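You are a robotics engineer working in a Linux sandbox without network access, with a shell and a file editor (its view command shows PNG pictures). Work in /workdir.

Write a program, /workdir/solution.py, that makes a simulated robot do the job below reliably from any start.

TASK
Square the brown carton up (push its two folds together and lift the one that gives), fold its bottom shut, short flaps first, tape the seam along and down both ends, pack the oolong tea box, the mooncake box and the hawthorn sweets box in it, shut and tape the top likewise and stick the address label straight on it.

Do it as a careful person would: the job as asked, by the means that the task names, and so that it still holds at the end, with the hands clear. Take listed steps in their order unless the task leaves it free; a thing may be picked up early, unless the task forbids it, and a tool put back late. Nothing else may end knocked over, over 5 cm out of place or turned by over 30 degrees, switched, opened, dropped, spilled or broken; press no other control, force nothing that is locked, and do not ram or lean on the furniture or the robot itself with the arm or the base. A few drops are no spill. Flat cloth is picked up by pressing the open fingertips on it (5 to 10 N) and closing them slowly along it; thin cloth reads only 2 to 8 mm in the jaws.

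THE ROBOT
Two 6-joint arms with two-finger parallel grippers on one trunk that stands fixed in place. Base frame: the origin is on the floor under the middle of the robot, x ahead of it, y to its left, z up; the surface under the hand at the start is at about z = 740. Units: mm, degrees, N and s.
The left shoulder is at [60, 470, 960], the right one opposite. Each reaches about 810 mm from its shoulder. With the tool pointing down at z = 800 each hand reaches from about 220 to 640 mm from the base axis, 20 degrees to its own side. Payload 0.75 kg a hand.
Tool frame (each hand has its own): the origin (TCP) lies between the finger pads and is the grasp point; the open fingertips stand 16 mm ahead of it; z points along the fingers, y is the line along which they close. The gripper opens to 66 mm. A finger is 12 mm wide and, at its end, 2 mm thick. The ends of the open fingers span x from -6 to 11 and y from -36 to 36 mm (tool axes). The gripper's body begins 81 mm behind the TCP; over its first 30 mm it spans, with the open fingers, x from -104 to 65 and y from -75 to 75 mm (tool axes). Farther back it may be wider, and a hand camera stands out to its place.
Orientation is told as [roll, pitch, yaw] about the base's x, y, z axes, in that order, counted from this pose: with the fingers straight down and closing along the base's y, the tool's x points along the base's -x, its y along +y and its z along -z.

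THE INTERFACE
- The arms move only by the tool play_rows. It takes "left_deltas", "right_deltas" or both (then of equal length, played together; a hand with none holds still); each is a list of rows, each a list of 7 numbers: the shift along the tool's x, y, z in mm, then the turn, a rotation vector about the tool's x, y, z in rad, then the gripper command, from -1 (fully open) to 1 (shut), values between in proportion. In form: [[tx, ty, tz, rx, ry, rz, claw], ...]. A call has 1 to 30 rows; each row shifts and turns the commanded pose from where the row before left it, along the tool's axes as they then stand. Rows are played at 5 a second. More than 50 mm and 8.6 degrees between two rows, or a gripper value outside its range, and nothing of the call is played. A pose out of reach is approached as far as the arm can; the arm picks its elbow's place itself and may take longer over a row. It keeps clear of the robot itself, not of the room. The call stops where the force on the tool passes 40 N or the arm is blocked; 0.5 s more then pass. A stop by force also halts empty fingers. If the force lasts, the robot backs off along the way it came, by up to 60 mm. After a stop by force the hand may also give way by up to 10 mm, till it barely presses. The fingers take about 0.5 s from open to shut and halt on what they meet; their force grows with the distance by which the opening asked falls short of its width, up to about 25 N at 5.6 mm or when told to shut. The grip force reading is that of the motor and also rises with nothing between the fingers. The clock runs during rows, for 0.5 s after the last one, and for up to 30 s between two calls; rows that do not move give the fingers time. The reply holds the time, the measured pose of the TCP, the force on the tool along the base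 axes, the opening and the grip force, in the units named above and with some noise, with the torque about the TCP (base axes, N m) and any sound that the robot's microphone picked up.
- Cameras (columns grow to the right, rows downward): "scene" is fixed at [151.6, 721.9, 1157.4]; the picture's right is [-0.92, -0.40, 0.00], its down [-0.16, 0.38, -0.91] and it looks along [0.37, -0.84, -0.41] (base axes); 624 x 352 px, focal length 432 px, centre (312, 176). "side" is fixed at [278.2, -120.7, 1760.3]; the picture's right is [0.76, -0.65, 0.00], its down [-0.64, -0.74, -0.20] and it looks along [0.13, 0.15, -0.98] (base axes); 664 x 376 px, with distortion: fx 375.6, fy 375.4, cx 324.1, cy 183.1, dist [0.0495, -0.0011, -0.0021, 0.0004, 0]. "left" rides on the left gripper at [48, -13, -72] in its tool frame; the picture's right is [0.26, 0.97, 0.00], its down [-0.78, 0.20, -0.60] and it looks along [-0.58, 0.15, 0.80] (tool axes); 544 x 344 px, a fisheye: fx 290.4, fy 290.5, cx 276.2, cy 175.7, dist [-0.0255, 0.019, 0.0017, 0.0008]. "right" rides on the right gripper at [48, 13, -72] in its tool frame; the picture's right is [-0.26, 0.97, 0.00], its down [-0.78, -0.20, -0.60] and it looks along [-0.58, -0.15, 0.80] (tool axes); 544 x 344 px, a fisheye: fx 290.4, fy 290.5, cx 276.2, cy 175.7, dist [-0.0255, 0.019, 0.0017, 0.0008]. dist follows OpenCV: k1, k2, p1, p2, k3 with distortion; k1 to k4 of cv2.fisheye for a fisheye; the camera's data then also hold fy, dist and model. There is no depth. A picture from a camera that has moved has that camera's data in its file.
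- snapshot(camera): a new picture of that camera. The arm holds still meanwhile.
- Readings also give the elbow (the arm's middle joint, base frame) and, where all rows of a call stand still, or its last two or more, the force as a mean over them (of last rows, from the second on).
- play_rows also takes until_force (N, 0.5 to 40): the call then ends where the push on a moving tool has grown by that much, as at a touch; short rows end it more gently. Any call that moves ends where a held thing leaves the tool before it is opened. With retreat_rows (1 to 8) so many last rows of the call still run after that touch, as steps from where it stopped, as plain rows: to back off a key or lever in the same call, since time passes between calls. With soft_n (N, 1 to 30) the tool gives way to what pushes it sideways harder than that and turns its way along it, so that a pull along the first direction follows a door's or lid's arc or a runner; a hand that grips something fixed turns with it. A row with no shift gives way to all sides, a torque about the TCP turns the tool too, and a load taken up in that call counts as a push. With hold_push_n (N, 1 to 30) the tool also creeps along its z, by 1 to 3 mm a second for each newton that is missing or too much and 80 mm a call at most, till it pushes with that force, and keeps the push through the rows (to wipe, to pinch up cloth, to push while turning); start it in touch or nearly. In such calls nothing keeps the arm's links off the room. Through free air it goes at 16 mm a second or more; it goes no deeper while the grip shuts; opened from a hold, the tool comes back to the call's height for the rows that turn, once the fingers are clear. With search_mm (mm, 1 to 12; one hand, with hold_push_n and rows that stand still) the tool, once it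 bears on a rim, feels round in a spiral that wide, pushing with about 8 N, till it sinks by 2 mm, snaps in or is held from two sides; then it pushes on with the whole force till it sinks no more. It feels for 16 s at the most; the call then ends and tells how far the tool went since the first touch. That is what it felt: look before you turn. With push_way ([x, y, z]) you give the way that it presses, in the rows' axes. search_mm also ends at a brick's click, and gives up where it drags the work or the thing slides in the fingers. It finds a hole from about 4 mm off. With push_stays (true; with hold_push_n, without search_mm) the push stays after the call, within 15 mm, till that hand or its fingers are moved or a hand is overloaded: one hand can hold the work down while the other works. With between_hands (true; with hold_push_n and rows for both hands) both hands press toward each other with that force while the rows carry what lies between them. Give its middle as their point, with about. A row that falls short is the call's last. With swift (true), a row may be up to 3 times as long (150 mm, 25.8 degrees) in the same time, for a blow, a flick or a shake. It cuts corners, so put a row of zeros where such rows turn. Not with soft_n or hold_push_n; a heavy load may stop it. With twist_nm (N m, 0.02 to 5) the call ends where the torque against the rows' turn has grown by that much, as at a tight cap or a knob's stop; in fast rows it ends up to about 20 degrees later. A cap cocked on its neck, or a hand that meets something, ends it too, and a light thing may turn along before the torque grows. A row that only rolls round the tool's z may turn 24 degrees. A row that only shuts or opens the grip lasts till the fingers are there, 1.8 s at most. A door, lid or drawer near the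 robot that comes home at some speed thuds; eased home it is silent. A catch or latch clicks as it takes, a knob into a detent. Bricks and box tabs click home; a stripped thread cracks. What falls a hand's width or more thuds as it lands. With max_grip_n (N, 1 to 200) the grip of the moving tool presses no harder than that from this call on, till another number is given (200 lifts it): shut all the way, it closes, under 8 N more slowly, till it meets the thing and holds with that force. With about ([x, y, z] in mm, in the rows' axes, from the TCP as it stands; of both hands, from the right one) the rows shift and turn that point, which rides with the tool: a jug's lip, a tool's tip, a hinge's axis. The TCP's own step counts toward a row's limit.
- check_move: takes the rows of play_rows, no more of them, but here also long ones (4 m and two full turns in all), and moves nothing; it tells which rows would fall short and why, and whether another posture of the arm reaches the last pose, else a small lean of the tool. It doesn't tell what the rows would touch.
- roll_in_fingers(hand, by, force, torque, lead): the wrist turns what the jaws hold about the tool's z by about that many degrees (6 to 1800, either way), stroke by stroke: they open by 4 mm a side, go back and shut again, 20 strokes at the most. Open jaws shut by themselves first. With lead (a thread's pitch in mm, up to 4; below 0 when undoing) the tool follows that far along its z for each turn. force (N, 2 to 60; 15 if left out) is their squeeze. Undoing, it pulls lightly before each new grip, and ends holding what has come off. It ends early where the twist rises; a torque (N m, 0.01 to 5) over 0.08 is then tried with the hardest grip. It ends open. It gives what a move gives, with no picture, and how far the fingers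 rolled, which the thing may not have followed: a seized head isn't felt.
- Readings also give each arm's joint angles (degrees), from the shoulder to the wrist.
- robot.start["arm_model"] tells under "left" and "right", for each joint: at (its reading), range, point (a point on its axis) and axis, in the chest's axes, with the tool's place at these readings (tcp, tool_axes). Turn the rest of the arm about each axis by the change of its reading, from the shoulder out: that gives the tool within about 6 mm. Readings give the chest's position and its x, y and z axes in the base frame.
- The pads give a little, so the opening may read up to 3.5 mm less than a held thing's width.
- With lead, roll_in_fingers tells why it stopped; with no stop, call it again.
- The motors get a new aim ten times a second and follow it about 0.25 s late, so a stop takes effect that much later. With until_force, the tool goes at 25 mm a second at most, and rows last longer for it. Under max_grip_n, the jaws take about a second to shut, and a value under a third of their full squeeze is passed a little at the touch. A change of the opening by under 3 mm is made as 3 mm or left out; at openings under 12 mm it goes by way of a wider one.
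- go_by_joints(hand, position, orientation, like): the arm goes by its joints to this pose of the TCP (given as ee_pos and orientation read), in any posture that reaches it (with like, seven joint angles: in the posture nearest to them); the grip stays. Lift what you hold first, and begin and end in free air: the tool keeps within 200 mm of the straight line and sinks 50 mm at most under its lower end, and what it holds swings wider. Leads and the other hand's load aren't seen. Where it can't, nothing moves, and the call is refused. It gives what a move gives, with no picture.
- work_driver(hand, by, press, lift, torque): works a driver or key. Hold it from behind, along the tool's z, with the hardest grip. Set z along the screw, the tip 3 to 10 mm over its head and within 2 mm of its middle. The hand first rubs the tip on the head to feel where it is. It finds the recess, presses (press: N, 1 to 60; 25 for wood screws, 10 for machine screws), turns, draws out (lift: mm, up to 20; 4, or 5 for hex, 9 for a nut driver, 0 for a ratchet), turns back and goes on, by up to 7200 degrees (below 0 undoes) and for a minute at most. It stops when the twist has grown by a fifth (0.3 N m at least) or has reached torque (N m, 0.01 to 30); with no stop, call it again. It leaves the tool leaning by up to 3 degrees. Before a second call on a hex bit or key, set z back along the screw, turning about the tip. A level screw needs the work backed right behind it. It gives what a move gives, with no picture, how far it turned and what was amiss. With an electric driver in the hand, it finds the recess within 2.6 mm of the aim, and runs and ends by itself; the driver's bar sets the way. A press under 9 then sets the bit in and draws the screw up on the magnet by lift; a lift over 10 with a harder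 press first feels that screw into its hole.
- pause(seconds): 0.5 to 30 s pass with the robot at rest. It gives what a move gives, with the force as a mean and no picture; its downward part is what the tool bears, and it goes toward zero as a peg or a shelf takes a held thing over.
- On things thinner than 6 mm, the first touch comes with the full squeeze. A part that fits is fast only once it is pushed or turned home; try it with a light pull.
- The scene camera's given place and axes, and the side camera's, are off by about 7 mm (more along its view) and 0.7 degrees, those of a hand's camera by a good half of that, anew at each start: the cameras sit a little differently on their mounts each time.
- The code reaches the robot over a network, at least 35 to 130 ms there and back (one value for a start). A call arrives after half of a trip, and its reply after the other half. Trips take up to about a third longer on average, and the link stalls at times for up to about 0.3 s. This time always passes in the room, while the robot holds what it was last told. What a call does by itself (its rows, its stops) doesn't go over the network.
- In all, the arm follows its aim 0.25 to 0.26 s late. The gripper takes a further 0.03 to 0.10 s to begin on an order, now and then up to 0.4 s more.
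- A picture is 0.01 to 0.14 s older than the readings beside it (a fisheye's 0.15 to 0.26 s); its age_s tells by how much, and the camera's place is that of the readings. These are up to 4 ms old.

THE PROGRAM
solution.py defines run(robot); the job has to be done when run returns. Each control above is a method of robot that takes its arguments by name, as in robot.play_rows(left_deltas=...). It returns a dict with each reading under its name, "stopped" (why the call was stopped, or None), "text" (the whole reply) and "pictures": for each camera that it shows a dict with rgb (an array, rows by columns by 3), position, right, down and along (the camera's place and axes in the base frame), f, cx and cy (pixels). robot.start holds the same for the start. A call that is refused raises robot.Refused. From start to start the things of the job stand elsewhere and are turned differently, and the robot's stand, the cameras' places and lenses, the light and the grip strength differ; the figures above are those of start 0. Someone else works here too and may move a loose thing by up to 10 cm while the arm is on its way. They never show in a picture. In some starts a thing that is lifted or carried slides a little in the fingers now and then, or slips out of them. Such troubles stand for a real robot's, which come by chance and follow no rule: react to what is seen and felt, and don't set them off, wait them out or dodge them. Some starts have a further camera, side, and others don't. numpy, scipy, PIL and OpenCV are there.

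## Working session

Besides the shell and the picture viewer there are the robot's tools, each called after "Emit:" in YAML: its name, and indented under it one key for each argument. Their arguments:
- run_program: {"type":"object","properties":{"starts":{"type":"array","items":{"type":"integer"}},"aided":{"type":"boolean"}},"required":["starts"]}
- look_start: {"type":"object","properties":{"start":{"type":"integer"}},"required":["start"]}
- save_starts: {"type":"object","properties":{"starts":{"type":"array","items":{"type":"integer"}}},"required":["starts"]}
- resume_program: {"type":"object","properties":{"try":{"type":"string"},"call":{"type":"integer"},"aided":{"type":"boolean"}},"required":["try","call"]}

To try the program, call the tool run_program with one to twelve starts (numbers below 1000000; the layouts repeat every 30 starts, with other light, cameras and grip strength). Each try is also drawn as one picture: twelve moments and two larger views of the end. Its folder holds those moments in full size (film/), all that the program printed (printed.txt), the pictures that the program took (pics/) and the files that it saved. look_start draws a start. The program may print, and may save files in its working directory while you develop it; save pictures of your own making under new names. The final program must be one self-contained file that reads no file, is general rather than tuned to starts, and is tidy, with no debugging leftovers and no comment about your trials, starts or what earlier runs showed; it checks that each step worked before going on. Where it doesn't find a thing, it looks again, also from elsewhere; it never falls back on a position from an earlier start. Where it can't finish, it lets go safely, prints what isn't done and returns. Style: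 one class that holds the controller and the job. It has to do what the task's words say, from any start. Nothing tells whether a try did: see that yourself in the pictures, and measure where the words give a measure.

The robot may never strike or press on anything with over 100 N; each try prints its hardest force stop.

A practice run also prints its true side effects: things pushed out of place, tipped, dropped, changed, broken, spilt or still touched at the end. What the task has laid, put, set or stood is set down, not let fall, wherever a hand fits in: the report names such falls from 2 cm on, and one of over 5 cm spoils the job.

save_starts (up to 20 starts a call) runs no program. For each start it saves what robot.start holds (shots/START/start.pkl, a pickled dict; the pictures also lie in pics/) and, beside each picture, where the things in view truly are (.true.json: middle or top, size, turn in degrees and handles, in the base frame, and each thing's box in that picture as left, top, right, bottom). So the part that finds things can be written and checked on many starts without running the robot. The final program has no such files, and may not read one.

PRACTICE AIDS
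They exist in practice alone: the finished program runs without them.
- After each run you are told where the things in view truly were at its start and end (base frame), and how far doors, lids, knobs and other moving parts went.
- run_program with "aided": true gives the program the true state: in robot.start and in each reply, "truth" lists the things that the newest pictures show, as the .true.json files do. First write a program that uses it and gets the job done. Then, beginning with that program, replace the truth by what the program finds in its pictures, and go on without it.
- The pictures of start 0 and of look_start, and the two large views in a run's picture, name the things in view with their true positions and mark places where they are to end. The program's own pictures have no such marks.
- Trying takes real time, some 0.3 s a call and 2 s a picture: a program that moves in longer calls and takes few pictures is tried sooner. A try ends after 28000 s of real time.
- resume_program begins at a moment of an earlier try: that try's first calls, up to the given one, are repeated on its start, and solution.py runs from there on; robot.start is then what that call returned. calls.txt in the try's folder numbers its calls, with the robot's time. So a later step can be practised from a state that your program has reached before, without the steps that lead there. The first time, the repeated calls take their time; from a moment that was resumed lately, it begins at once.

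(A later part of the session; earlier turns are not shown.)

```bash
cd /workdir; cat dev/src/60_tape.py dev/src/80_label.py dev/src/90_job.py
```

```text
    # --------------------------------------------------------------------------------- tape

    def gun_grasp(self, pose, droop=0, lift=0, hold=GUN_HOLD):
        """The waypoint on the handle of the gun that lies at a pose, or that droops onto its roller there."""
        reach = GUN_ROLLER[0] - hold[0]
        shift = vec(reach * (1 - cos(droop)) + 29 * sin(droop), 0, reach * sin(droop) - 29 * (1 - cos(droop)) + lift)
        place = placed(lying_gun(hold, tuple(pose[3:])) + shift, pose)
        roll = inverse(LEFT, place, facing(pose[2] + 180, 0))[5]
        return aim(place, facing(pose[2] + 180 + np.clip(roll, -171, 171) - roll, 0))

    def hold_gun(self, slid=0):
        """Notes the gun's place and axes in the tool frame, when it has slid so far in the fingers."""
        taken = facing(180, 0).T
        seat = taken @ turn(LEFTWARD, GUN_DROOP)
        offset = taken @ (GUN_PIVOT - GUN_HOLD) + seat @ (slid * AHEAD - GUN_PIVOT)
        self.gun_grip, self.contact[LEFT] = (offset, seat), offset + seat @ GUN_ROLLER

    def grip_handle(self, hold):
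        """Looks at the gun from close by and grips its handle lightly. Whether it is between the fingers."""
        shape, pose = self.things['gun']
        red = np.concatenate(gun_parts(tuple(pose[3:]))[0])
        self.travel({LEFT: {**self.gun_grasp(pose, 0, 130, hold), 'claw': opening(46)}}, rest=2)
        seen, support = fit(lambda v: placed(red, v), pose[:3], (5, 10, 4), self.look(LEFT), (RED,))
        if support < .5 or norm(seen - pose[:3]) > 15:
            return False
        pose[:3] = seen
        self.go({LEFT: [self.gun_grasp(pose, 0, 45, hold)]}, rest=1)
        self.settle(LEFT)
        if not self.move({LEFT: [self.gun_grasp(pose, hold=hold)]}, CREEP, rest=1) or self.lag(LEFT)[2] > 6:
            return False
        self.settle(LEFT)
        self.move({LEFT: [aim(claw=SHUT)]}, rest=5, max_grip_n=12)
        return self.holds(LEFT, HANDLE_WIDTH, 7)

    def take_gun(self):
        """Takes the gun by its handle with the left hand, and raises it till it stands on its roller.

        The grip is light till the handle has risen, so that the gun comes to hang more in line with the fingers.
        """
        for _ in range(9):
            self.find_again('gun', (LEFT,))
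            pose = self.things['gun'][1]
            lie = tuple(pose[3:])
            if lie in (ON_BACK, ON_BELLY):
                side = np.sign(-lie[0])
                self.drag({LEFT: [placed(vec(20, 60 * side, 85), pose), placed(vec(20, -35 * side, 85), pose)]}, 1)
                continue
            hold, relief = GUN_TAIL if lie == PLATE_UP else GUN_HOLD, self.relief('gun')
            if not all(self.is_clear(LEFT, self.gun_grasp(pose, droop, lift, hold), 46, relief)
                       for droop, lift in ((0, 8), (0, 130), (GUN_DROOP, 0))):
                self.draw('gun', lying_gun(vec(30, 0, 0), lie) + 25 * UP, LEFT, GUN_LANDING, 90, 9)
                continue
            if self.grip_handle(hold):
                if lie == PLATE_UP:
                    self.turn_gun_over()
                    continue
                self.gun_home = pose if self.gun_home is None else self.gun_home
                self.move({LEFT: [{**self.gun_grasp(pose, droop), 'push': 3 * UP}
                                  for droop in np.linspace(0, GUN_DROOP, 5)[1:]]}, SLOW, rest=1)
                self.move({LEFT: [aim()]}, rest=3, max_grip_n=200)
                self.hold_gun()
                if self.holds(LEFT, HANDLE_WIDTH, 7) and self.move({LEFT: [self.carrying(pose)]}):
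                    return
            self.contact[LEFT], self.gun_grip = FINGERTIPS, None
            self.move({LEFT: [aim(claw=opening(46), push=NO_PUSH), aim(), self.shifted(LEFT, 60 * UP)]}, SLOW)
        raise RuntimeError('the tape gun cannot be taken')

    def carrying(self, pose):
        """The waypoint that has the gun hanging a little over a pose, and drawn back if that is far out."""
        hanging = self.gun_grasp(pose, GUN_DROOP, 50)
        outward = (hanging['place'] - SHOULDER[LEFT]) * (1, 1, 0)
        return aim(hanging['place'] - unit(outward) * max(0, norm(outward) - 425), hanging['axes'], push=NO_PUSH)

    def turn_gun_over(self):
        """Lifts the gun by the end of its handle till it hangs, and lays it down on its plate.

        A nod of the hand swings it through the light grip, to the other side of the fingers.
        """
        goal, angle = self.goal[LEFT], self.things['gun'][1][2]
        hanging = vec(400, 400, TABLE + 325)
        self.go({LEFT: [aim((goal['place'] + hanging) / 2 + 40 * heading(angle)), aim(hanging)]}, SLOW)
        nods = (aim(hanging, turn(heading(angle - 90), nod) @ goal['axes']) for nod in (45, 35, 25))
        self.go({LEFT: [next((nod for nod in nods if reaches(LEFT, nod)), aim()), aim(axes=goal['axes'])]}, SLOW)
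        arc = [self.gun_grasp(GUN_LANDING, droop, hold=GUN_TAIL) for droop in np.linspace(90, 1, 10)]
        self.travel({LEFT: self.gun_grasp(GUN_LANDING, 90, 40, GUN_TAIL)}, rest=3)
        self.go({LEFT: arc}, SLOW)
        self.release(LEFT, HANDLE_WIDTH + 13, HOVER)

    def gun_aim(self, roller, axes, push=NO_PUSH):
        """The waypoint that has the roller's middle at a place and the gun along these axes."""
        tool = axes @ self.gun_grip[1].T
        return aim(roller - tool @ self.contact[LEFT], tool, push=push)

    def roller(self):
        """Where the roller is: along the seam from its middle, to the left of it, and over it."""
        pose = self.things['carton'][1]
        place, axes = self.pose(LEFT)
        return (place + axes @ self.contact[LEFT] - placed(UP * (self.level + ON_BOTTOM), pose)) @ turn(UP, pose[2])

    def rolling(self, along, height, lean, aside=0, forward=0, down=0):
        """The waypoint that has the roller's middle at a place by the seam, and pushes it along the seam and down.

        Under load the gun swings to the left in the fingers, most of all on the far end.
        """
        pose = self.things['carton'][1]
        body = turn(UP, pose[2])
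        aside += self.tape_aside + np.interp(along, (-110, -86, 92, 110), (-4, -11, -12, -17))
        roller = placed(vec(along, aside, self.level + ON_BOTTOM + height), pose)
        return self.gun_aim(roller, body @ gun_axes(lean), body @ vec(forward, 0, -down))

    def tape_runs(self, *strokes):
        """Plays strokes of the gun, each a list of waypoints. Whether the tape was heard coming off its roll."""
        rips = self.rips
        for stroke in strokes:
            self.go({LEFT: stroke}, CREEP, rest=1)
        return self.rips > rips

    def tape_near_end(self, width):
        """Rolls up the near end, pressing hard enough to prise the fingers apart from this width.

        The tape takes only near the middle, so a silent stroke is repeated to the side.
        """
        for self.tape_aside in (0, -13, 13, -26, 26):
            self.go({LEFT: [self.rolling(-132, -10, -5), self.rolling(-132, -TAPE_DROP, -5)]}, rest=1)
            for force in (13, 16, 19):
                self.go({LEFT: [self.rolling(-ON_END, -TAPE_DROP, -5, forward=force)]}, CREEP, rest=1)
                if self.width(LEFT) > width + 1.4:
                    break
            if self.tape_runs([self.rolling(-ON_END, -10, -5, forward=force), self.rolling(-ON_END, -6, -5, forward=5)]):
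                return
        raise RuntimeError('the tape does not take on the end of the carton')

    def land_roller(self, width):
        """Sets the roller on the near end of the seam, feels how far the gun has slid, and returns the place.

        While the fingers are prised apart from this width, the gun is swung back in them.
        """
        def swung():
            return 12 * np.clip(self.width(LEFT) - width, 0, 2.5)

        for along, height in (-84, 26), (-72, 36), (-60, 46):
            self.go({LEFT: [self.rolling(-ON_END, height, -5, forward=5)]}, CREEP)
            along += swung()
            self.go({LEFT: [self.rolling(along, height, 3), self.rolling(along, -4, 5)]}, CREEP, rest=1)
            if self.lag(LEFT)[2] > 5 and self.roller()[0] - swung() > -95:
                self.hold_gun(np.clip(self.lag(LEFT)[2] - ROLLER_RADIUS - 4, -10, 25))
                self.go({LEFT: [self.rolling(along, ROLLER_RADIUS, 5, down=TOP_PRESS)]}, CREEP)
                return along
        raise RuntimeError('the roller does not come onto the seam')

    def on_seam(self, along, lift=0):
        return self.rolling(along, ROLLER_RADIUS + lift, 7, down=0 if lift else TOP_PRESS)

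    def tape_seam(self, first):
        """Rolls along the seam in stretches. A silent one is repeated to the side."""
        for start, stop in itertools.pairwise(np.linspace(first, 92, 4)):
            back = max(first, start - 25)
            for aside in self.tape_aside + vec(-12, 12, -24, 24, 0):
                runs = self.tape_runs([self.on_seam(stop)])
                if self.lag(LEFT)[2] < -12:
                    raise RuntimeError('the roller has left the carton')
                if runs:
                    break
                self.go({LEFT: [self.on_seam(stop, 10)]}, CREEP)
                self.tape_aside = aside
                self.go({LEFT: [self.on_seam(back, 10), self.on_seam(back, 1), self.on_seam(back)]}, CREEP)
            else:
                raise RuntimeError('the tape does not take on the seam')

    def tape_far_end(self):
        """Tips the gun over the far edge, rolls down the end and tears the tape off.

        After a silent stroke a short strip is laid over that edge, further to the side.
        """
        for again, aside in enumerate(np.roll((0, -13, 13), -self.bad_strips)):
            if again:
                self.go({LEFT: [self.rolling(120, 40, 12), self.on_seam(55, 25)]})
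                self.go({LEFT: [self.on_seam(55, 1), self.on_seam(55), self.on_seam(92)]}, CREEP)
            self.go({LEFT: [self.rolling(96, 18, 12), self.rolling(108, 18, 45), self.rolling(122, 10, 72, aside)]}, SLOW)
            runs = self.tape_runs([self.rolling(120, -4, 78, aside),
                                   *(self.rolling(ON_END, height, 80, aside, -10) for height in (-4, -56))])
            self.go({LEFT: [self.rolling(135, 8 - TAPE_DROP, 60), self.rolling(205, 30 - TAPE_DROP, 40)]}, SLOW)
            self.go({LEFT: [self.rolling(190, 40, 25)]})
            if runs:
                return

    def lay_tape(self):
        """Lays one strip over the carton, while the right hand keeps it from being dragged along."""
        width, self.tape_aside = self.width(LEFT), 0
        self.travel({LEFT: self.gun_aim(vec(350, 270, TABLE + 140), turn(UP, 75) @ gun_axes(0))})
        self.travel({LEFT: self.rolling(-50, 35, 0, 130)})
        self.go({LEFT: [self.rolling(-132, 30, 0, 70), self.rolling(-132, 0, -3, 30)]})
        self.tape_near_end(width)
        first = self.land_roller(width)
        self.go({RIGHT: [self.astride(HOLD_AT, 0, 15), self.beside(HOLD_AT, 0, 15), self.beside(0, 0, 15)]})
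        self.go({RIGHT: [self.beside(0, 0), self.beside(0, 15)]}, CREEP)
        self.tape_seam(first)
        self.go({RIGHT: [self.beside(0, 0, 15), self.beside(-55, 0, 15), self.astride(-70, 0, 15)]})
        self.go({RIGHT: [self.astride(-70, 0), self.astride(-70, 15)]}, CREEP)
        self.tape_far_end()
        self.bad_strips += 1
        self.go({RIGHT: [self.astride(-70, 0, 90)]})

    def lift_gun_off(self):
        """Takes the gun from wherever it is at the carton to the left of it."""
        along, aside, height = self.roller()
        if abs(along) < 220 and aside < 110:
            out, up = np.sign(along) * 20 * (height < 5), max(0, 35 - height)
            shifts = (out, 0, 0), (out, 0, up), (out, 70 - aside, up), (max(out, -50 - along), 130 - aside, up)
            body = turn(UP, self.things['carton'][1][2])
            self.move({LEFT: [aim(self.pose(LEFT)[0] + body @ shift, push=NO_PUSH) for shift in shifts]}, SLOW)

    def beside(self, along, force, lift=0):
        """The waypoint of the right hand beside the gun's way, where it keeps the tape from dragging the carton."""
        pose = self.things['carton'][1]
        axes = facing(pose[2] + np.interp(along, (0, HOLD_AT), (75, 42)), 45)
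        return tip_aim(placed(vec(along, -61, self.level + ON_BOTTOM + lift), pose), axes, opening(30), -force * UP, 1)

    def return_gun(self):
        """Lays the gun down where it lay, roller first."""
        self.travel({LEFT: self.carrying(self.gun_home)})
        self.go({LEFT: [self.gun_grasp(self.gun_home, GUN_DROOP, 35)]}, rest=1)
        self.contact[LEFT], self.gun_grip = FINGERTIPS, None
        self.move({LEFT: [{**self.gun_grasp(self.gun_home, GUN_DROOP), 'push': 3 * UP}]}, CREEP)
        self.move({LEFT: [{**self.gun_grasp(self.gun_home, droop), 'push': UP}
                          for droop in np.linspace(GUN_DROOP, 1, 5)]}, SLOW, max_grip_n=12)
        self.release(LEFT, HANDLE_WIDTH + 13, HOVER)

    def is_gun_home(self):
        self.find_again('gun')
        off = self.things['gun'][1] - self.gun_home
        return norm(off[:2]) < 38 and abs(wrap(off[2])) < 20 and not off[3:].any()

    def tidy_gun(self):
        if not self.is_gun_home():
            self.take_gun()
            self.return_gun()

    def is_taped(self):
        """Whether the seam and 50 mm of each end are more orange than the card beside them."""
        pose = self.things['carton'][1]
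        stations = np.r_[-151:-120:15, -80:81:20, 121:152:15]
        runs, asides = np.meshgrid(stations, (-50, -42, -10, 0, 10, 42, 50), indexing='ij')
        heights = self.level + ON_BOTTOM - np.maximum(0, np.abs(runs) - 103)
        points = placed(np.dstack([np.clip(runs, -103, 103), asides, heights]), pose)
        normals = np.where(np.abs(stations)[:, None] > 103, np.outer(np.sign(stations), heading(pose[2])), UP)
        best = np.zeros(len(stations))
        for post in [REST, *ELSEWHERE]:
            for view in self.look_from(post):
                pixels = project(view, points)
                tint = np.log(lookup(view['light'][..., 0] / view['light'][..., 2], pixels, np.nan, order=1))
                sight = view['eye'] - points[:, 3]
                shown = (sight * normals).sum(1) > .15 * norm(sight)
                shown &= np.isin(lookup(view['colour'], pixels, UNSEEN), (CARD, TAPE, YELLOW, DARK)).all(1)
                excess = np.median(tint[:, 2:5], 1) - np.median(tint[:, [0, 1, 5, 6]], 1)
                best = np.fmax(best, np.where(shown, excess, 0))
            if best.min() > .14:
                return True
        return False

    def shut_flaps(self):
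        """Folds whatever flaps stand open, and leaves the right hand holding them down."""
        pose = self.things['carton'][1]
        if max(pose[3], pose[5]) < 25:
            self.place_carton(WORK_POSE)
            for hold in (20, 30, 30, None):
                pose = self.things['carton'][1]
                if min(pose[4], pose[6]) > 75:
                    break
                if hold is None:
                    raise RuntimeError('the short flaps do not stay down')
                self.fold_short_flaps(hold)
                self.find_standing(*((pose[3], far, pose[5], near) for far, near in [(86, 86), (0, 86), (86, 0), (0, 0)]))
        if min(pose[3], pose[5]) > 80:
            self.travel({RIGHT: self.astride(HOLD_AT, 0, 90)})
            self.go({RIGHT: [self.astride(HOLD_AT, 0, 15)]})
            self.go({RIGHT: [self.astride(HOLD_AT, 0), self.astride(HOLD_AT, 15)]}, CREEP)
        else:
            self.fold_long_flaps()
        pose = self.find_standing(FOLDED, (pose[3], 90, 90, 90), (90, 90, pose[5], 90), hands=(LEFT,))
        if min(pose[3:]) < 80:
            raise RuntimeError('a long flap has stayed open')

    def seal(self):
        """Folds the open end of the standing carton shut and tapes it."""
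        self.shut_flaps()
        self.take_gun()
        self.lay_tape()
        self.return_gun()

    def is_sealed(self):
        before = self.things['carton'][1][3:]
        pose = self.find_standing(FOLDED, before, *((angle, 86, angle, 86) for angle in (70, 45, 20, -10, -40)))
        sealed = min(pose[3:]) > 80 and self.is_taped()
        self.bad_strips *= not sealed
        return sealed
    # -------------------------------------------------------------------------------- label

    def pinching(self, place, angle, tilt, claw=None):
        """A waypoint of the right hand with one finger over the other, pointing to a heading and tilted down."""
        return aim(place, turn(UP, angle) @ turn(LEFTWARD, tilt) @ frame(AHEAD, -UP), claw)

    def take_label(self):
        """Pinches the label's free end and draws the label off its feeder."""
        self.find_again('feeder')
        pose = self.things['feeder'][1]

        def at(along, lift, claw=None):
            return self.pinching(placed(vec(along - 55, 0, 75 + lift), pose), pose[2], 16, claw)

        start = at(-45, 110)
        self.go({RIGHT: [aim(claw=opening(30))]})
        self.by_joints(RIGHT, inverse(RIGHT, start['place'], start['axes'], LABEL_POSTURE))
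        self.go({RIGHT: [at(-40, 4)]}, SLOW, rest=1)
        self.settle(RIGHT)
        self.go({RIGHT: [at(0, 2)]}, CREEP, rest=1)
        self.settle(RIGHT)
        self.go({RIGHT: [aim(claw=SHUT)]}, rest=5, max_grip_n=200)
        self.go({RIGHT: [at(-40, 10), at(-70, 35), at(-95, 85)]}, CREEP)
        self.go({RIGHT: [at(-100, 140)]})

    def stick_label(self):
        """Lays the label on the carton, far end first. The left hand holds it while the right one lets go."""
        pose = self.things['carton'][1]
        top = 2 * ON_BOTTOM

        def laying(angle, lift=0):
            place = placed(vec(57 - 113 * cos(angle), LABEL_ASIDE, top + 113 * sin(angle) + lift), pose)
            return self.pinching(place, pose[2], 24)

        def pressing(along, lift, force=0):
            return tip_aim(placed(vec(along, LABEL_ASIDE, top + lift), pose), facing(pose[2] - 90, 25), opening(0), -force * UP, 1)

        self.go({RIGHT: [laying(42, 25)]}, rest=2)
        self.settle(RIGHT, within=2)
        self.travel({LEFT: pressing(25, 130)})
        self.go({RIGHT: [laying(angle) for angle in (42, 32, 22, 14, 7)]}, CREEP, rest=1)
        self.go({LEFT: [pressing(25, 15)]})
        self.go({LEFT: [pressing(25, 0), pressing(25, 0, 12)]}, CREEP, rest=1)
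        self.go({RIGHT: [aim(claw=opening(12))]}, rest=2)
        self.go({RIGHT: [self.shifted(RIGHT, 5 * UP - 60 * heading(pose[2]))]}, CREEP)
        self.go({RIGHT: [self.shifted(RIGHT, 110 * UP - 20 * heading(pose[2]))]})
        self.retire(RIGHT)
        for along in (-10, -45, 45):
            self.go({LEFT: [self.shifted(LEFT, 25 * UP, push=NO_PUSH), pressing(along, 20)]}, SLOW)
            self.go({LEFT: [pressing(along, 0), pressing(along, 0, 10)]}, CREEP, rest=2)
        self.go({LEFT: [pressing(45, 100)]})

    def label(self):
        self.take_label()
        self.stick_label()

    def is_labelled(self):
        """Whether the label lies on the carton, parallel to the seam."""
        pose = self.find_standing(FOLDED)
        shape = LABEL + UP * (2 * ON_BOTTOM - 76)
        for post in [REST, *ELSEWHERE]:
            guess = vec(*placed(LABEL_ASIDE * LEFTWARD, pose)[:2], pose[2])
            seen, support = fit(lambda v: placed(shape, v), guess, (15, 15, 10), self.look_from(post), (WHITE,))
            if support > .5 and norm(seen[:2] - guess[:2]) < 45:
                return abs(seen[2] - pose[2]) < 10
        return False
    # -------------------------------------------------------------------------- the whole job

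    def back_off(self, hand, loaded):
        """Draws a hand back along its fingers and up, as far as its joints allow."""
        claw = self.goal[hand]['claw']
        self.move({hand: [aim(claw=claw if loaded else min(claw, opening(20)), push=NO_PUSH)]}, rest=2)
        for way, distance in (-self.goal[hand]['axes'][:, 2], 0 if loaded else 50), (UP, 150):
            goal, free = self.goal[hand], 0
            while free < distance and (goal['place'] + free * way)[2] < TABLE + 400 and joint_margin(
                    inverse(hand, goal['place'] + (free + 10) * way, goal['axes'], goal['q'])) > 1:
                free += 10
            self.move({hand: [self.shifted(hand, free * way)]}, SLOW)

    def withdraw(self):
        """Brings both hands to rest from wherever a step has failed, and sets down what they still hold."""
        for _ in range(3):
            try:
                self.wait(1)
                if self.gun_grip is not None and self.width(LEFT) < 10:
                    self.contact[LEFT], self.gun_grip = FINGERTIPS, None
                if self.held_box and self.width(self.held_box[1][0]) < 10:
                    self.held_box = None
                loaded = LEFT if self.gun_grip is not None else self.held_box and self.held_box[1][0]
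                for hand in sorted(HANDS, key=lambda hand: -self.pose(hand)[0][2]):
                    if hand == LEFT and self.gun_grip is not None:
                        self.lift_gun_off()
                    else:
                        self.back_off(hand, hand == loaded)
                self.retire(*(hand for hand in HANDS if hand != loaded))
                if self.gun_grip is not None:
                    self.return_gun()
                elif self.held_box:
                    self.set_box_down(self.things[self.held_box[0]][1])
                return self.retire(*HANDS)
            except (RuntimeError, self.robot.Refused) as trouble:
                print(f'While withdrawing: {trouble}')

    def steps(self):
        """The job in order: what is to be done, the action, and the check that it has worked."""
        return [('find the things', self.survey, lambda: self.furniture is not None),
                ('square the carton', self.square, self.is_square),
                ('stand it on end', self.stand_up, self.is_standing),
                ('shut and tape the bottom', self.seal, self.is_sealed),
                ('put the tape gun back', self.tidy_gun, self.is_gun_home),
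                ('turn the carton over', self.turn_over, self.is_upright),
                ('spread the top flaps', self.spread_flaps, self.is_spread),
                *((f'pack the {name}', partial(self.pack_box, name), partial(self.is_packed, name)) for name in PACKED_AT),
                ('shut and tape the top', self.seal, self.is_sealed),
                ('stick the label on', self.label, self.is_labelled),
                ('put the tape gun back', self.tidy_gun, self.is_gun_home)]

    def achieve(self, task, action, check):
        """Acts till the check finds the task done. False if it never does."""
        for self.attempt in range(6):
            try:
                action()
            except (RuntimeError, self.robot.Refused) as trouble:
                print(f'Trying to {task}: {trouble}')
                self.withdraw()
            try:
                if check():
                    return True
            except (RuntimeError, self.robot.Refused) as trouble:
                print(f'Checking on the attempt to {task}: {trouble}')
                self.withdraw()
        return False

    def work(self):
        steps = self.steps()
        while steps and self.achieve(*steps[0]):
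            steps.pop(0)
        self.withdraw() if steps else self.retire(*HANDS)
        print('Not done: ' + ', '.join(step[0] for step in steps) if steps else 'The job is done.')


def run(robot):
    Packer(robot).work()
```

```bash
cd /workdir; cat dev/src/50_carton.py dev/src/70_pack.py
```

```text
    # -------------------------------------------------------------------- the opened carton

    def find_carton(self, form, guesses, hands=HANDS):
        """Finds the opened carton, whose shape is form(*angles), from guesses (x, y, heading, *angles).

        An angle that is guessed as 90 or 180 is held there.
        """
        def finder(views):
            found = []
            for moved, guess in itertools.product((False, True), guesses):
                if moved:
                    guess = search_near(views, form(*guess[3:]), guess, CARTON_COLOURS)
                spread = (15, 15, 8, *np.where(np.isin(guess[3:].round(1), (90, 180)), .001, 10))
                found.append(fit(lambda v: placed(form(*v[3:]), v), guess, spread, views, CARTON_COLOURS))
                if found[-1][1] > .85 or len(found) >= len(guesses) and max(entry[1] for entry in found) > .7:
                    break
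            values, support = max(found, key=lambda entry: entry[1])
            return (form(*values[3:]), values) if support > .6 else None

        self.things['carton'] = self.insist(finder, 'carton', hands)
        return self.things['carton'][1]

    def find_standing(self, *flaps, near=None, hands=HANDS):
        """Finds the standing carton. flaps are guesses of its upper flaps' angles."""
        near = self.things['carton'][1] if near is None else near
        return self.find_carton(lambda *upper: standing_carton(self.level, upper),
                                [vec(*near[:3], *upper) for upper in flaps or [near[3:]]], hands)

    def square(self):
        """Opens the flat or half open carton into a tube."""
        if self.things['carton'][0] is FLAT:
            self.lay_out()
            flat = self.things['carton'][1]
            self.things['carton'] = lying_carton(2), vec(*placed(-70 * AHEAD, flat)[:2], flat[2], 0)
        self.raise_walls(self.things['carton'][1], *[(10, 33, 4), (7, 29, 8), (13, 37, 12)][self.attempt % 3])

    def is_square(self):
        shape, pose = self.things['carton']
        if shape is not FLAT:
            pushed = vec(*placed(130 * AHEAD, pose)[:2], pose[2], 88)
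            corner = self.find_carton(lying_carton, [pushed, *(vec(*pose[:3], angle) for angle in (2, 25, 50))])[3]
            if 8 < corner < 140:
                return corner > 82
        self.find_again('carton')
        return False

    def raise_walls(self, pose, left_tilt, right_tilt, overlap):
        """Pushes the two folds together, swings the one that gives up, and presses it well past the square.

        A fold that is already off the table is met by the fingertips' ends, which overlap it by so much.
        """
        across, start = heading(pose[2]), pose[3]
        ground = {hand: 0 for hand in HANDS}

        def spoke(angle):
            return across * cos(angle) + UP * sin(angle)

        def fingers(angle, gap=0, lift=0, squeeze=0, swing=0, weight=0):
            """Late in the swing the left hand pushes the lower wall on, under the fold."""
            push = swing * spoke(angle + 90) - squeeze * spoke(angle)
            slid = 140 * max(0, cos(75) - cos(angle))
            tilts = (np.interp(angle, (30, 80, 115), (left_tilt, 28, 46)),
                     np.interp(angle, (30, 60, 90, 115), (right_tilt, 45, 35, 15)))
            height = 12 * sin(tilts[0]) + np.interp(angle, (0, 45, 75), (0, 2, 12))
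            foot = placed(vec(slid - 100 - gap - 3 * sin(angle), 0, height + lift), pose)
            fold = placed(vec(slid + 100, 0, 3 + 5 * cos(angle) + lift), pose) + (140 + gap) * spoke(angle)
            fold += (start > 4) * overlap * spoke(angle + 90)
            block = -push * (1, 1, 0) + min(3, slid) * across - np.interp(angle, (20, 60), (5, 0)) * UP * (lift == 0)
            return {LEFT: tip_aim(foot + ground[LEFT], facing(pose[2], tilts[0]), opening(20), block, -1),
                    RIGHT: tip_aim(fold + ground[RIGHT], facing(pose[2] + 180, tilts[1]), opening(20), push - UP * weight, -1)}

        def both(*stages):
            return {hand: [stage[hand] for stage in stages] for hand in HANDS}

        def swinging(*angles):
            return both(*(fingers(angle, 0, 0, np.interp(angle, (20, 60, 90, 115), (20, 13, 9, 12)),
                                  np.interp(angle, (80, 115), (5, 8))) for angle in angles))

        def gripped():
            """Whether the carton is between the hands: a finger that has slipped off runs ahead."""
            return (self.lag(LEFT) - self.lag(RIGHT)) @ across < 38

        def past_square():
            return (self.pose(RIGHT)[0] - self.pose(LEFT)[0]) @ across < 205

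        def pressing(angles, weight):
            """From where the right hand is, past the square, along the arc of the fold."""
            place = self.pose(RIGHT)[0]
            first = 90 + np.degrees(np.arccos(np.clip((place[2] - TABLE - 22) / 140, .7, .95)))
            return [aim(place + 140 * (spoke(angle) - spoke(first)), push=-weight * UP) for angle in angles]

        self.travel(fingers(start, 14, 100))
        self.go(both(fingers(start, 14, 15)), rest=1)
        self.settle(*HANDS, within=2)
        self.go(both(fingers(start, 14, -5)), CREEP, rest=2)
        ground.update({hand: UP * (np.clip(self.lag(hand)[2], 0, 9) - 7) for hand in (HANDS if start < 4 else (LEFT,))})
        self.go(both(fingers(start, 14, weight=3), fingers(start, squeeze=6, weight=4),
                     fingers(start, squeeze=20 if start < 10 else 12, weight=4)), CREEP, rest=1)
        if (gripped() and self.move(swinging(start + 6, start + 14, start + 22), CREEP, rest=1) and gripped()
                and (self.move(swinging(*np.linspace(min(start + 30, 117), 117, 10)), 55, rest=1) or past_square())):
            self.move({RIGHT: [aim(self.pose(RIGHT)[0], push=-12 * UP)]}, CREEP)
            self.move({LEFT: [self.shifted(LEFT, rise * UP - back * across, push=NO_PUSH)
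                              for rise, back in ((0, 0), (5, 30), (110, 125))]}, SLOW)
            self.move({RIGHT: pressing((134,), 12)}, CREEP, rest=1)
            self.bear({RIGHT: -14 * UP})
            self.wait(18)
            self.move({RIGHT: [*pressing((125, 112, 100), 4), aim(push=NO_PUSH)]}, CREEP)
            self.go({RIGHT: [self.shifted(RIGHT, 30 * UP + 15 * across), self.shifted(RIGHT, 70 * UP + 120 * across)]})
        else:
            self.move({hand: [self.shifted(hand, 15 * UP - 30 * SIDE[hand] * across, push=NO_PUSH),
                              self.shifted(hand, 120 * UP - 60 * SIDE[hand] * across)] for hand in HANDS}, SLOW)

    def stand_up(self):
        """Pinches the upper flap of the lying carton and sets the carton on its far end."""
        pose = self.things['carton'][1]
        start = vec(*placed(70 * cos(pose[3]) * AHEAD, pose)[:2], wrap(pose[2] + 180))
        skew = np.clip(55 - start[2], -18, 18)
        grip = frame(vec(sin(skew), 0, -cos(skew)), -LEFTWARD)

        def holding(tipped, lead=0, lift=0, back=0, claw=None):
            spot = STANDING_POSE + (start - STANDING_POSE) * tipped / 90
            middle = placed(UP * (ON_FLAPS * cos(tipped) + 73 * sin(tipped) + lift), spot)
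            axes = turn(UP, spot[2]) @ turn(AHEAD, lead - tipped) @ grip
            flap = turn(UP, spot[2]) @ turn(AHEAD, -tipped) @ vec(0, -71.5, LONG_HINGE + 24)
            return aim(middle + flap - back * axes[:, 2] * (1, 1, tipped < 45), axes, claw)

        steep = np.interp(start[0], (380, 425), (9, 0))  # to stay over the shelf
        self.travel({LEFT: holding(90, 30 + steep / 2, 90, 100, OPEN)})
        self.go({LEFT: [holding(90, 24 + steep / 2, 12, 95), holding(90, 18 + steep, 5, 45)]})
        self.go({LEFT: [holding(90, 10 + steep, 2)]}, SLOW, rest=1)
        self.settle(LEFT, within=2)
        self.pinch(LEFT)
        self.go({LEFT: [holding(tipped, steep * tipped / 90, 30) for tipped in range(75, -1, -15)]})
        self.go({LEFT: [holding(0, 2, -1)]}, CREEP, rest=1)
        self.go({LEFT: [aim(claw=opening(36))]}, rest=2)
        self.go({LEFT: [self.shifted(LEFT, -95 * self.goal[LEFT]['axes'][:, 2])]})

    def pinch(self, hand):
        self.go({hand: [aim(claw=SHUT)]}, rest=5, max_grip_n=200)
        if not self.holds(hand, 4, 2):
            raise RuntimeError('the flap is not between the fingers')

    def is_standing(self):
        """Whether the carton stands on its open flaps, or still lies."""
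        lying, self.level = self.things['carton'][1], ON_FLAPS
        pose = self.find_carton(lambda *angles: standing_carton(ON_FLAPS, angles) if angles[1:] else lying_carton(*angles),
                                [vec(*STANDING_POSE, *STRAIGHT), lying, vec(*STANDING_POSE - (0, 0, 180), lying[3])])
        return len(pose) > 4

    def at_flap(self, wall, angle, radius, gap, along=0):
        """A point gap outside an upper flap that stands at an angle, and the flap's outward normal.

        wall is the outward direction of the flap's wall in the carton's axes.
        """
        pose = self.things['carton'][1]
        half, hinge = (100, SHORT_HINGE) if wall[0] else (70, LONG_HINGE)
        normal = wall * cos(angle) + UP * sin(angle)
        point = wall * (half - radius * sin(angle)) + UP * (self.level + hinge + radius * cos(angle))
        point = point + gap * normal + along * (LEFTWARD if wall[0] else AHEAD)
        return placed(point, pose), turn(UP, pose[2]) @ normal

    def place_carton(self, target):
        """Pinches the left flap of the standing carton and moves the carton to a pose.

        A flap that is spread wide is lifted by the closing fingers, which keeps the hand off the shelf.
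        """
        for _ in range(4):
            pose = self.things['carton'][1]
            if norm(pose[:2] - target[:2]) < 12 and abs(pose[2] - target[2]) < 4:
                return
            angle = pose[5] + np.clip(-45 - pose[5], 0, 17)
            axes = turn(UP, pose[2]) @ turn(AHEAD, angle) @ facing(180, 0)
            place, _ = self.at_flap(LEFTWARD, angle, 35, 1.5)
            self.travel({LEFT: aim(place - 110 * axes[:, 2], axes, OPEN)})
            self.go({LEFT: [aim(place - 60 * axes[:, 2])]})
            self.go({LEFT: [aim(place)]}, SLOW, rest=1)
            self.pinch(LEFT)
            swing = turn(UP, target[2] - pose[2])
            end = placed(0 * UP, target) + swing @ (place - placed(0 * UP, pose))
            self.go({LEFT: [aim(place + 6 * UP), aim(end + 6 * UP, swing @ axes), aim(end)]}, SLOW, rest=1)
            self.go({LEFT: [aim(claw=opening(50))]}, rest=2)
            self.go({LEFT: [self.shifted(LEFT, -90 * self.goal[LEFT]['axes'][:, 2])]})
            self.find_standing(near=vec(*target, *pose[3:]))
        raise RuntimeError('the carton does not come into place')

    def fold_short_flaps(self, hold):
        """Folds both short flaps in as far as they go and holds them there, so that they stay level."""
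        angle_of = self.things['carton'][1][2]

        def finger(hand, angle, radius=50, gap=5, force=0):
            tilt = np.interp(angle, (95, 140), (25, 13))
            place, normal = self.at_flap(SIDE[hand] * AHEAD, angle, radius, gap, -20)
            axes = turn(UP, angle_of) @ turn(LEFTWARD, tilt * SIDE[hand]) @ facing(-90, 12)
            return tip_aim(place, axes, SHUT, -force * normal)

        self.travel({hand: finger(hand, 0, 130, 40) for hand in HANDS})
        self.go({hand: [finger(hand, 0, 48, 25)] for hand in HANDS})
        self.go({hand: [finger(hand, 0, 48), *(finger(hand, angle, force=7) for angle in range(13, 144, 13))]
                 for hand in HANDS}, SLOW, rest=1)
        self.go({hand: [finger(hand, 146, force=11)] for hand in HANDS}, SLOW)
        self.wait(hold)
        self.go({hand: [finger(hand, 130), finger(hand, 105), finger(hand, 80), finger(hand, 30, 110)]
                 for hand in HANDS})

    def fold_long_flaps(self):
        """Folds both long flaps shut and leaves the right hand holding them down astride the seam."""
        pose = self.things['carton'][1]
        start = {LEFT: pose[5], RIGHT: pose[3]}
        axes = {LEFT: facing(pose[2] - 110, 45), RIGHT: facing(pose[2] + 40, 45)}

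        def finger(hand, angle, radius=52, gap=0, force=0):
            gap += 8 + np.interp(angle, (-60, -20, 0), (8, 0, 0))
            place, normal = self.at_flap(SIDE[hand] * LEFTWARD, angle, radius, gap, 68)
            return tip_aim(place, axes[hand], SHUT, -force * normal)

        self.travel({hand: finger(hand, start[hand], 105, 60) for hand in HANDS})
        self.go({hand: [finger(hand, start[hand], gap=25)] for hand in HANDS})
        self.go({hand: [finger(hand, start[hand]),
                        *(finger(hand, angle, force=max(4, angle / 10)) for angle in np.linspace(start[hand], 90, 11)[1:])]
                 for hand in HANDS}, SLOW, rest=1)
        self.bear({hand: -9 * UP for hand in HANDS})
        if max(self.pose(hand)[0][2] - finger(hand, 90)['place'][2] for hand in HANDS) > 9:
            raise RuntimeError('the long flaps do not lie flat')
        self.go({RIGHT: [self.shifted(RIGHT, 9 * UP, push=NO_PUSH), self.astride(HOLD_AT, 0, 9), aim()]}, CREEP)
        self.go({RIGHT: [self.astride(HOLD_AT, 15)]}, CREEP, rest=1)
        self.go({LEFT: [self.shifted(LEFT, 100 * UP + 60 * heading(pose[2] + 90), push=NO_PUSH)]})

    def astride(self, along, force, lift=0):
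        """The waypoint of the right hand with a fingertip on each side of the seam."""
        pose = self.things['carton'][1]
        return tip_aim(placed(vec(along, 0, self.level + ON_BOTTOM + lift), pose), facing(pose[2] + 40, 45),
                       opening(60), -force * UP, 1)

    def turn_over(self):
        """Pushes the carton clear of the shelf and rolls it on by quarter turns, squeezed between its long walls.

        The right hand's shut fingers are the pivot. The left hand's two fingertips bear and turn
        the carton, for which they must stand nearly square on its wall.
        """
        pose = self.things['carton'][1]
        start, done = pose[:3], 90 if len(pose) == 4 and pose[3] > 45 else 0

        def squeezing(hand, rolled, wrist=0, lift=0, gap=0, force=0, pushed=1):
            spot = start + (ROLLING_POSE - start) * pushed
            if hand == LEFT:
                tilt = 52 + 31 * pushed
                axes = turn(UP, spot[2]) @ turn(LEFTWARD, wrist) @ facing(-90, tilt)
            else:
                tilt, axes = 52, facing(90 + spot[2] / 8, 52)
            place = vec(0, SIDE[hand] * (73 + gap + 6 * cos(tilt)), pivot_height(rolled) + lift + 13 * (1 - pushed))
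            push = -force * SIDE[hand] * heading(spot[2] + 90)
            return tip_aim(placed(place, spot), axes, OPEN if hand == LEFT else SHUT, push)

        def both(*stages):
            return {hand: [squeezing(hand, *stage) for stage in stages] for hand in HANDS}

        near = squeezing(LEFT, done, lift=60, gap=45, pushed=0)
        self.travel({RIGHT: squeezing(RIGHT, done, lift=90, gap=50, pushed=0)})
        self.by_joints(LEFT, inverse(LEFT, near['place'], near['axes'], ROLLING_POSTURE))
        self.go(both((done, 0, 0, 15, 0, 0)))
        self.go(both(*((done, 0, 0, 0, 4, pushed) for pushed in (0, .3, .6)), (done, 0, 0, 0, 2), (done, 0, 0, 12)), CREEP)
        for first in range(done, 180, 90):
            last = first + 90
            self.go(both((first, 0, 0, 15), (first, first, 0, 12)), rest=1)
            self.settle(*HANDS, within=2)
            self.go(both((first, first), (first, first, 0, 0, SQUEEZE)), CREEP, rest=1)
            self.go(both(*((first + part, first - part, 20, 0, SQUEEZE) for part in range(0, 91, 15))), SLOW)
            self.go(both((last, first - 90, -2, 0, SQUEEZE), (last, first - 90), (last, first - 90, 0, 15)), CREEP)
        self.go(both((180, 0, 70, 35, 0, .8), (180, 0, 140, 50, 0, .6)))

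    def is_upright(self):
        """Whether the carton stands on its taped bottom, or on an end wall, or still on its open flaps."""
        guesses = [vec(*ROLLING_POSE, rolled) for rolled in (180, 90, 0)]
        pose = self.find_carton(rolled_carton, [*guesses, vec(*self.things['carton'][1][:3], 0)])
        if pose[3] > 135:
            self.level = ON_BOTTOM
            self.things['carton'] = standing_carton(ON_BOTTOM, STRAIGHT), vec(*pose[:3], *STRAIGHT)
        return pose[3] > 135

    def spread_flaps(self):
        """Bends both long flaps outward, so that a hand fits into the carton."""
        def finger(hand, angle, radius=52, gap=0, force=0):
            gap += np.interp(angle, (-20, 0), (4, 9))
            place, normal = self.at_flap(SIDE[hand] * LEFTWARD, angle, radius, -gap)
            axes = facing(self.things['carton'][1][2] + 90 + 90 * SIDE[hand], 32, np.interp(angle, (-100, -40), (-18, 0)))
            return tip_aim(place, axes, SHUT, force * normal)

        self.place_carton(WORK_POSE)
        bends = np.linspace(-12, -106 - 12 * min(self.attempt, 2), 9)
        self.travel({hand: finger(hand, 0, 130, 10) for hand in HANDS})
        self.go({hand: [finger(hand, 0, gap=10)] for hand in HANDS}, SLOW)
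        self.go({hand: [finger(hand, 0), *(finger(hand, angle, force=9) for angle in bends)] for hand in HANDS},
                SLOW, rest=1)
        self.wait(4)
        self.go({hand: [finger(hand, -95), finger(hand, -70), finger(hand, -45), finger(hand, -35, 130)] for hand in HANDS})

    def is_spread(self):
        pose = self.find_standing(*((right, 0, left, 0) for right, left in [(-60, -60), (-35, -35), (-60, 0), (0, -60), (0, 0)]))
        return max(pose[3], pose[5]) < -50
    # ------------------------------------------------------------------------------ packing

    def packing_grip(self, name):
        """An upright grip on the middle of a box that lies flat, with the box moved first if it has none."""
        for _ in range(6):
            self.find_again(name)
            for grip in self.box_grips(name, (PACKING_TILT,)):
                if abs(grip[1][0]) < 1:
                    return grip
            self.shift_box(name, norm(PLAN - PACKING_POSE[RIGHT][:2]) < 250)
        raise RuntimeError(f'there is no way to take the {name}')

    def find_packed(self, name, views):
        """Where views show a box inside the carton, in the carton's frame, or None."""
        colour, size = BOXES[name]
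        floor = FLOOR + PACKED_AT[name][1]
        spots = corners(np.arange(-95, 96, 5), np.arange(-65, 66, 5), (floor + size[2],))
        points = placed(spots, self.things['carton'][1])
        seen = max((lookup(view['colour'], project(view, points), UNSEEN) == colour for view in views), key=np.sum)
        return spots[seen].mean(0) if 25 * seen.sum() > size[0] * size[1] / 4 else None

    def pack_box(self, name):
        """Sets a box down across the carton.

        The hand only just fits between the short flaps, so for a place off the middle it leans toward the middle.
        """
        grip = self.packing_grip(name)
        hand = grip[0]
        self.place_carton(PACKING_POSE[hand])
        pose = self.things['carton'][1]
        along, rest = PACKED_AT[name]
        _, width, height = np.ptp(self.things[name][0], axis=(0, 1))
        if rest:
            along = np.clip(np.mean([spot[0] for spot in self.packed.values()]), -8, 8)

        def inside(side, lift):
            axes = turn(UP, pose[2]) @ turn(LEFTWARD, -PACKING_ROLL * np.sign(PACKED_AT[name][0]))
            return aim(placed(vec(along, 3 * side, FLOOR + rest + height + lift), pose),
                       axes @ facing(90 * side, PACKING_TILT))

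        def roll(waypoint):
            return inverse(hand, waypoint['place'], waypoint['axes'])[5]

        taking = roll(self.gripping(grip, self.things[name][1]))
        side = min((1, -1), key=lambda side: abs(roll(inside(side, 0)) - taking) + 9 * max(0, abs(roll(inside(side, 0))) - 160))
        above = 190 - FLOOR - rest
        raised = self.gripping(grip, (*PARKING[hand], self.things[name][1][2]), 195)
        if not self.take_box(name, grip):
            raise RuntimeError(f'the {name} is not in the hand')
        self.travel({hand: raised})
        self.travel({hand: inside(side, above)})
        self.go({hand: [inside(side, 95)]}, SLOW, rest=1)
        self.settle(hand)
        self.go({hand: [inside(side, 2)]}, CREEP, rest=1)
        self.release(hand, width - 2, above)

    def is_packed(self, name):
        """Whether a box is in the carton, or else on the table."""
        self.find_standing()

        def finder(views):
            spot = self.find_packed(name, views)
            return self.find_box(name, views) if spot is None else (None, spot)

        shape, place = self.insist(finder, name)
        if shape is None:
            self.packed[name] = place
            del self.things[name]
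        return shape is None
```

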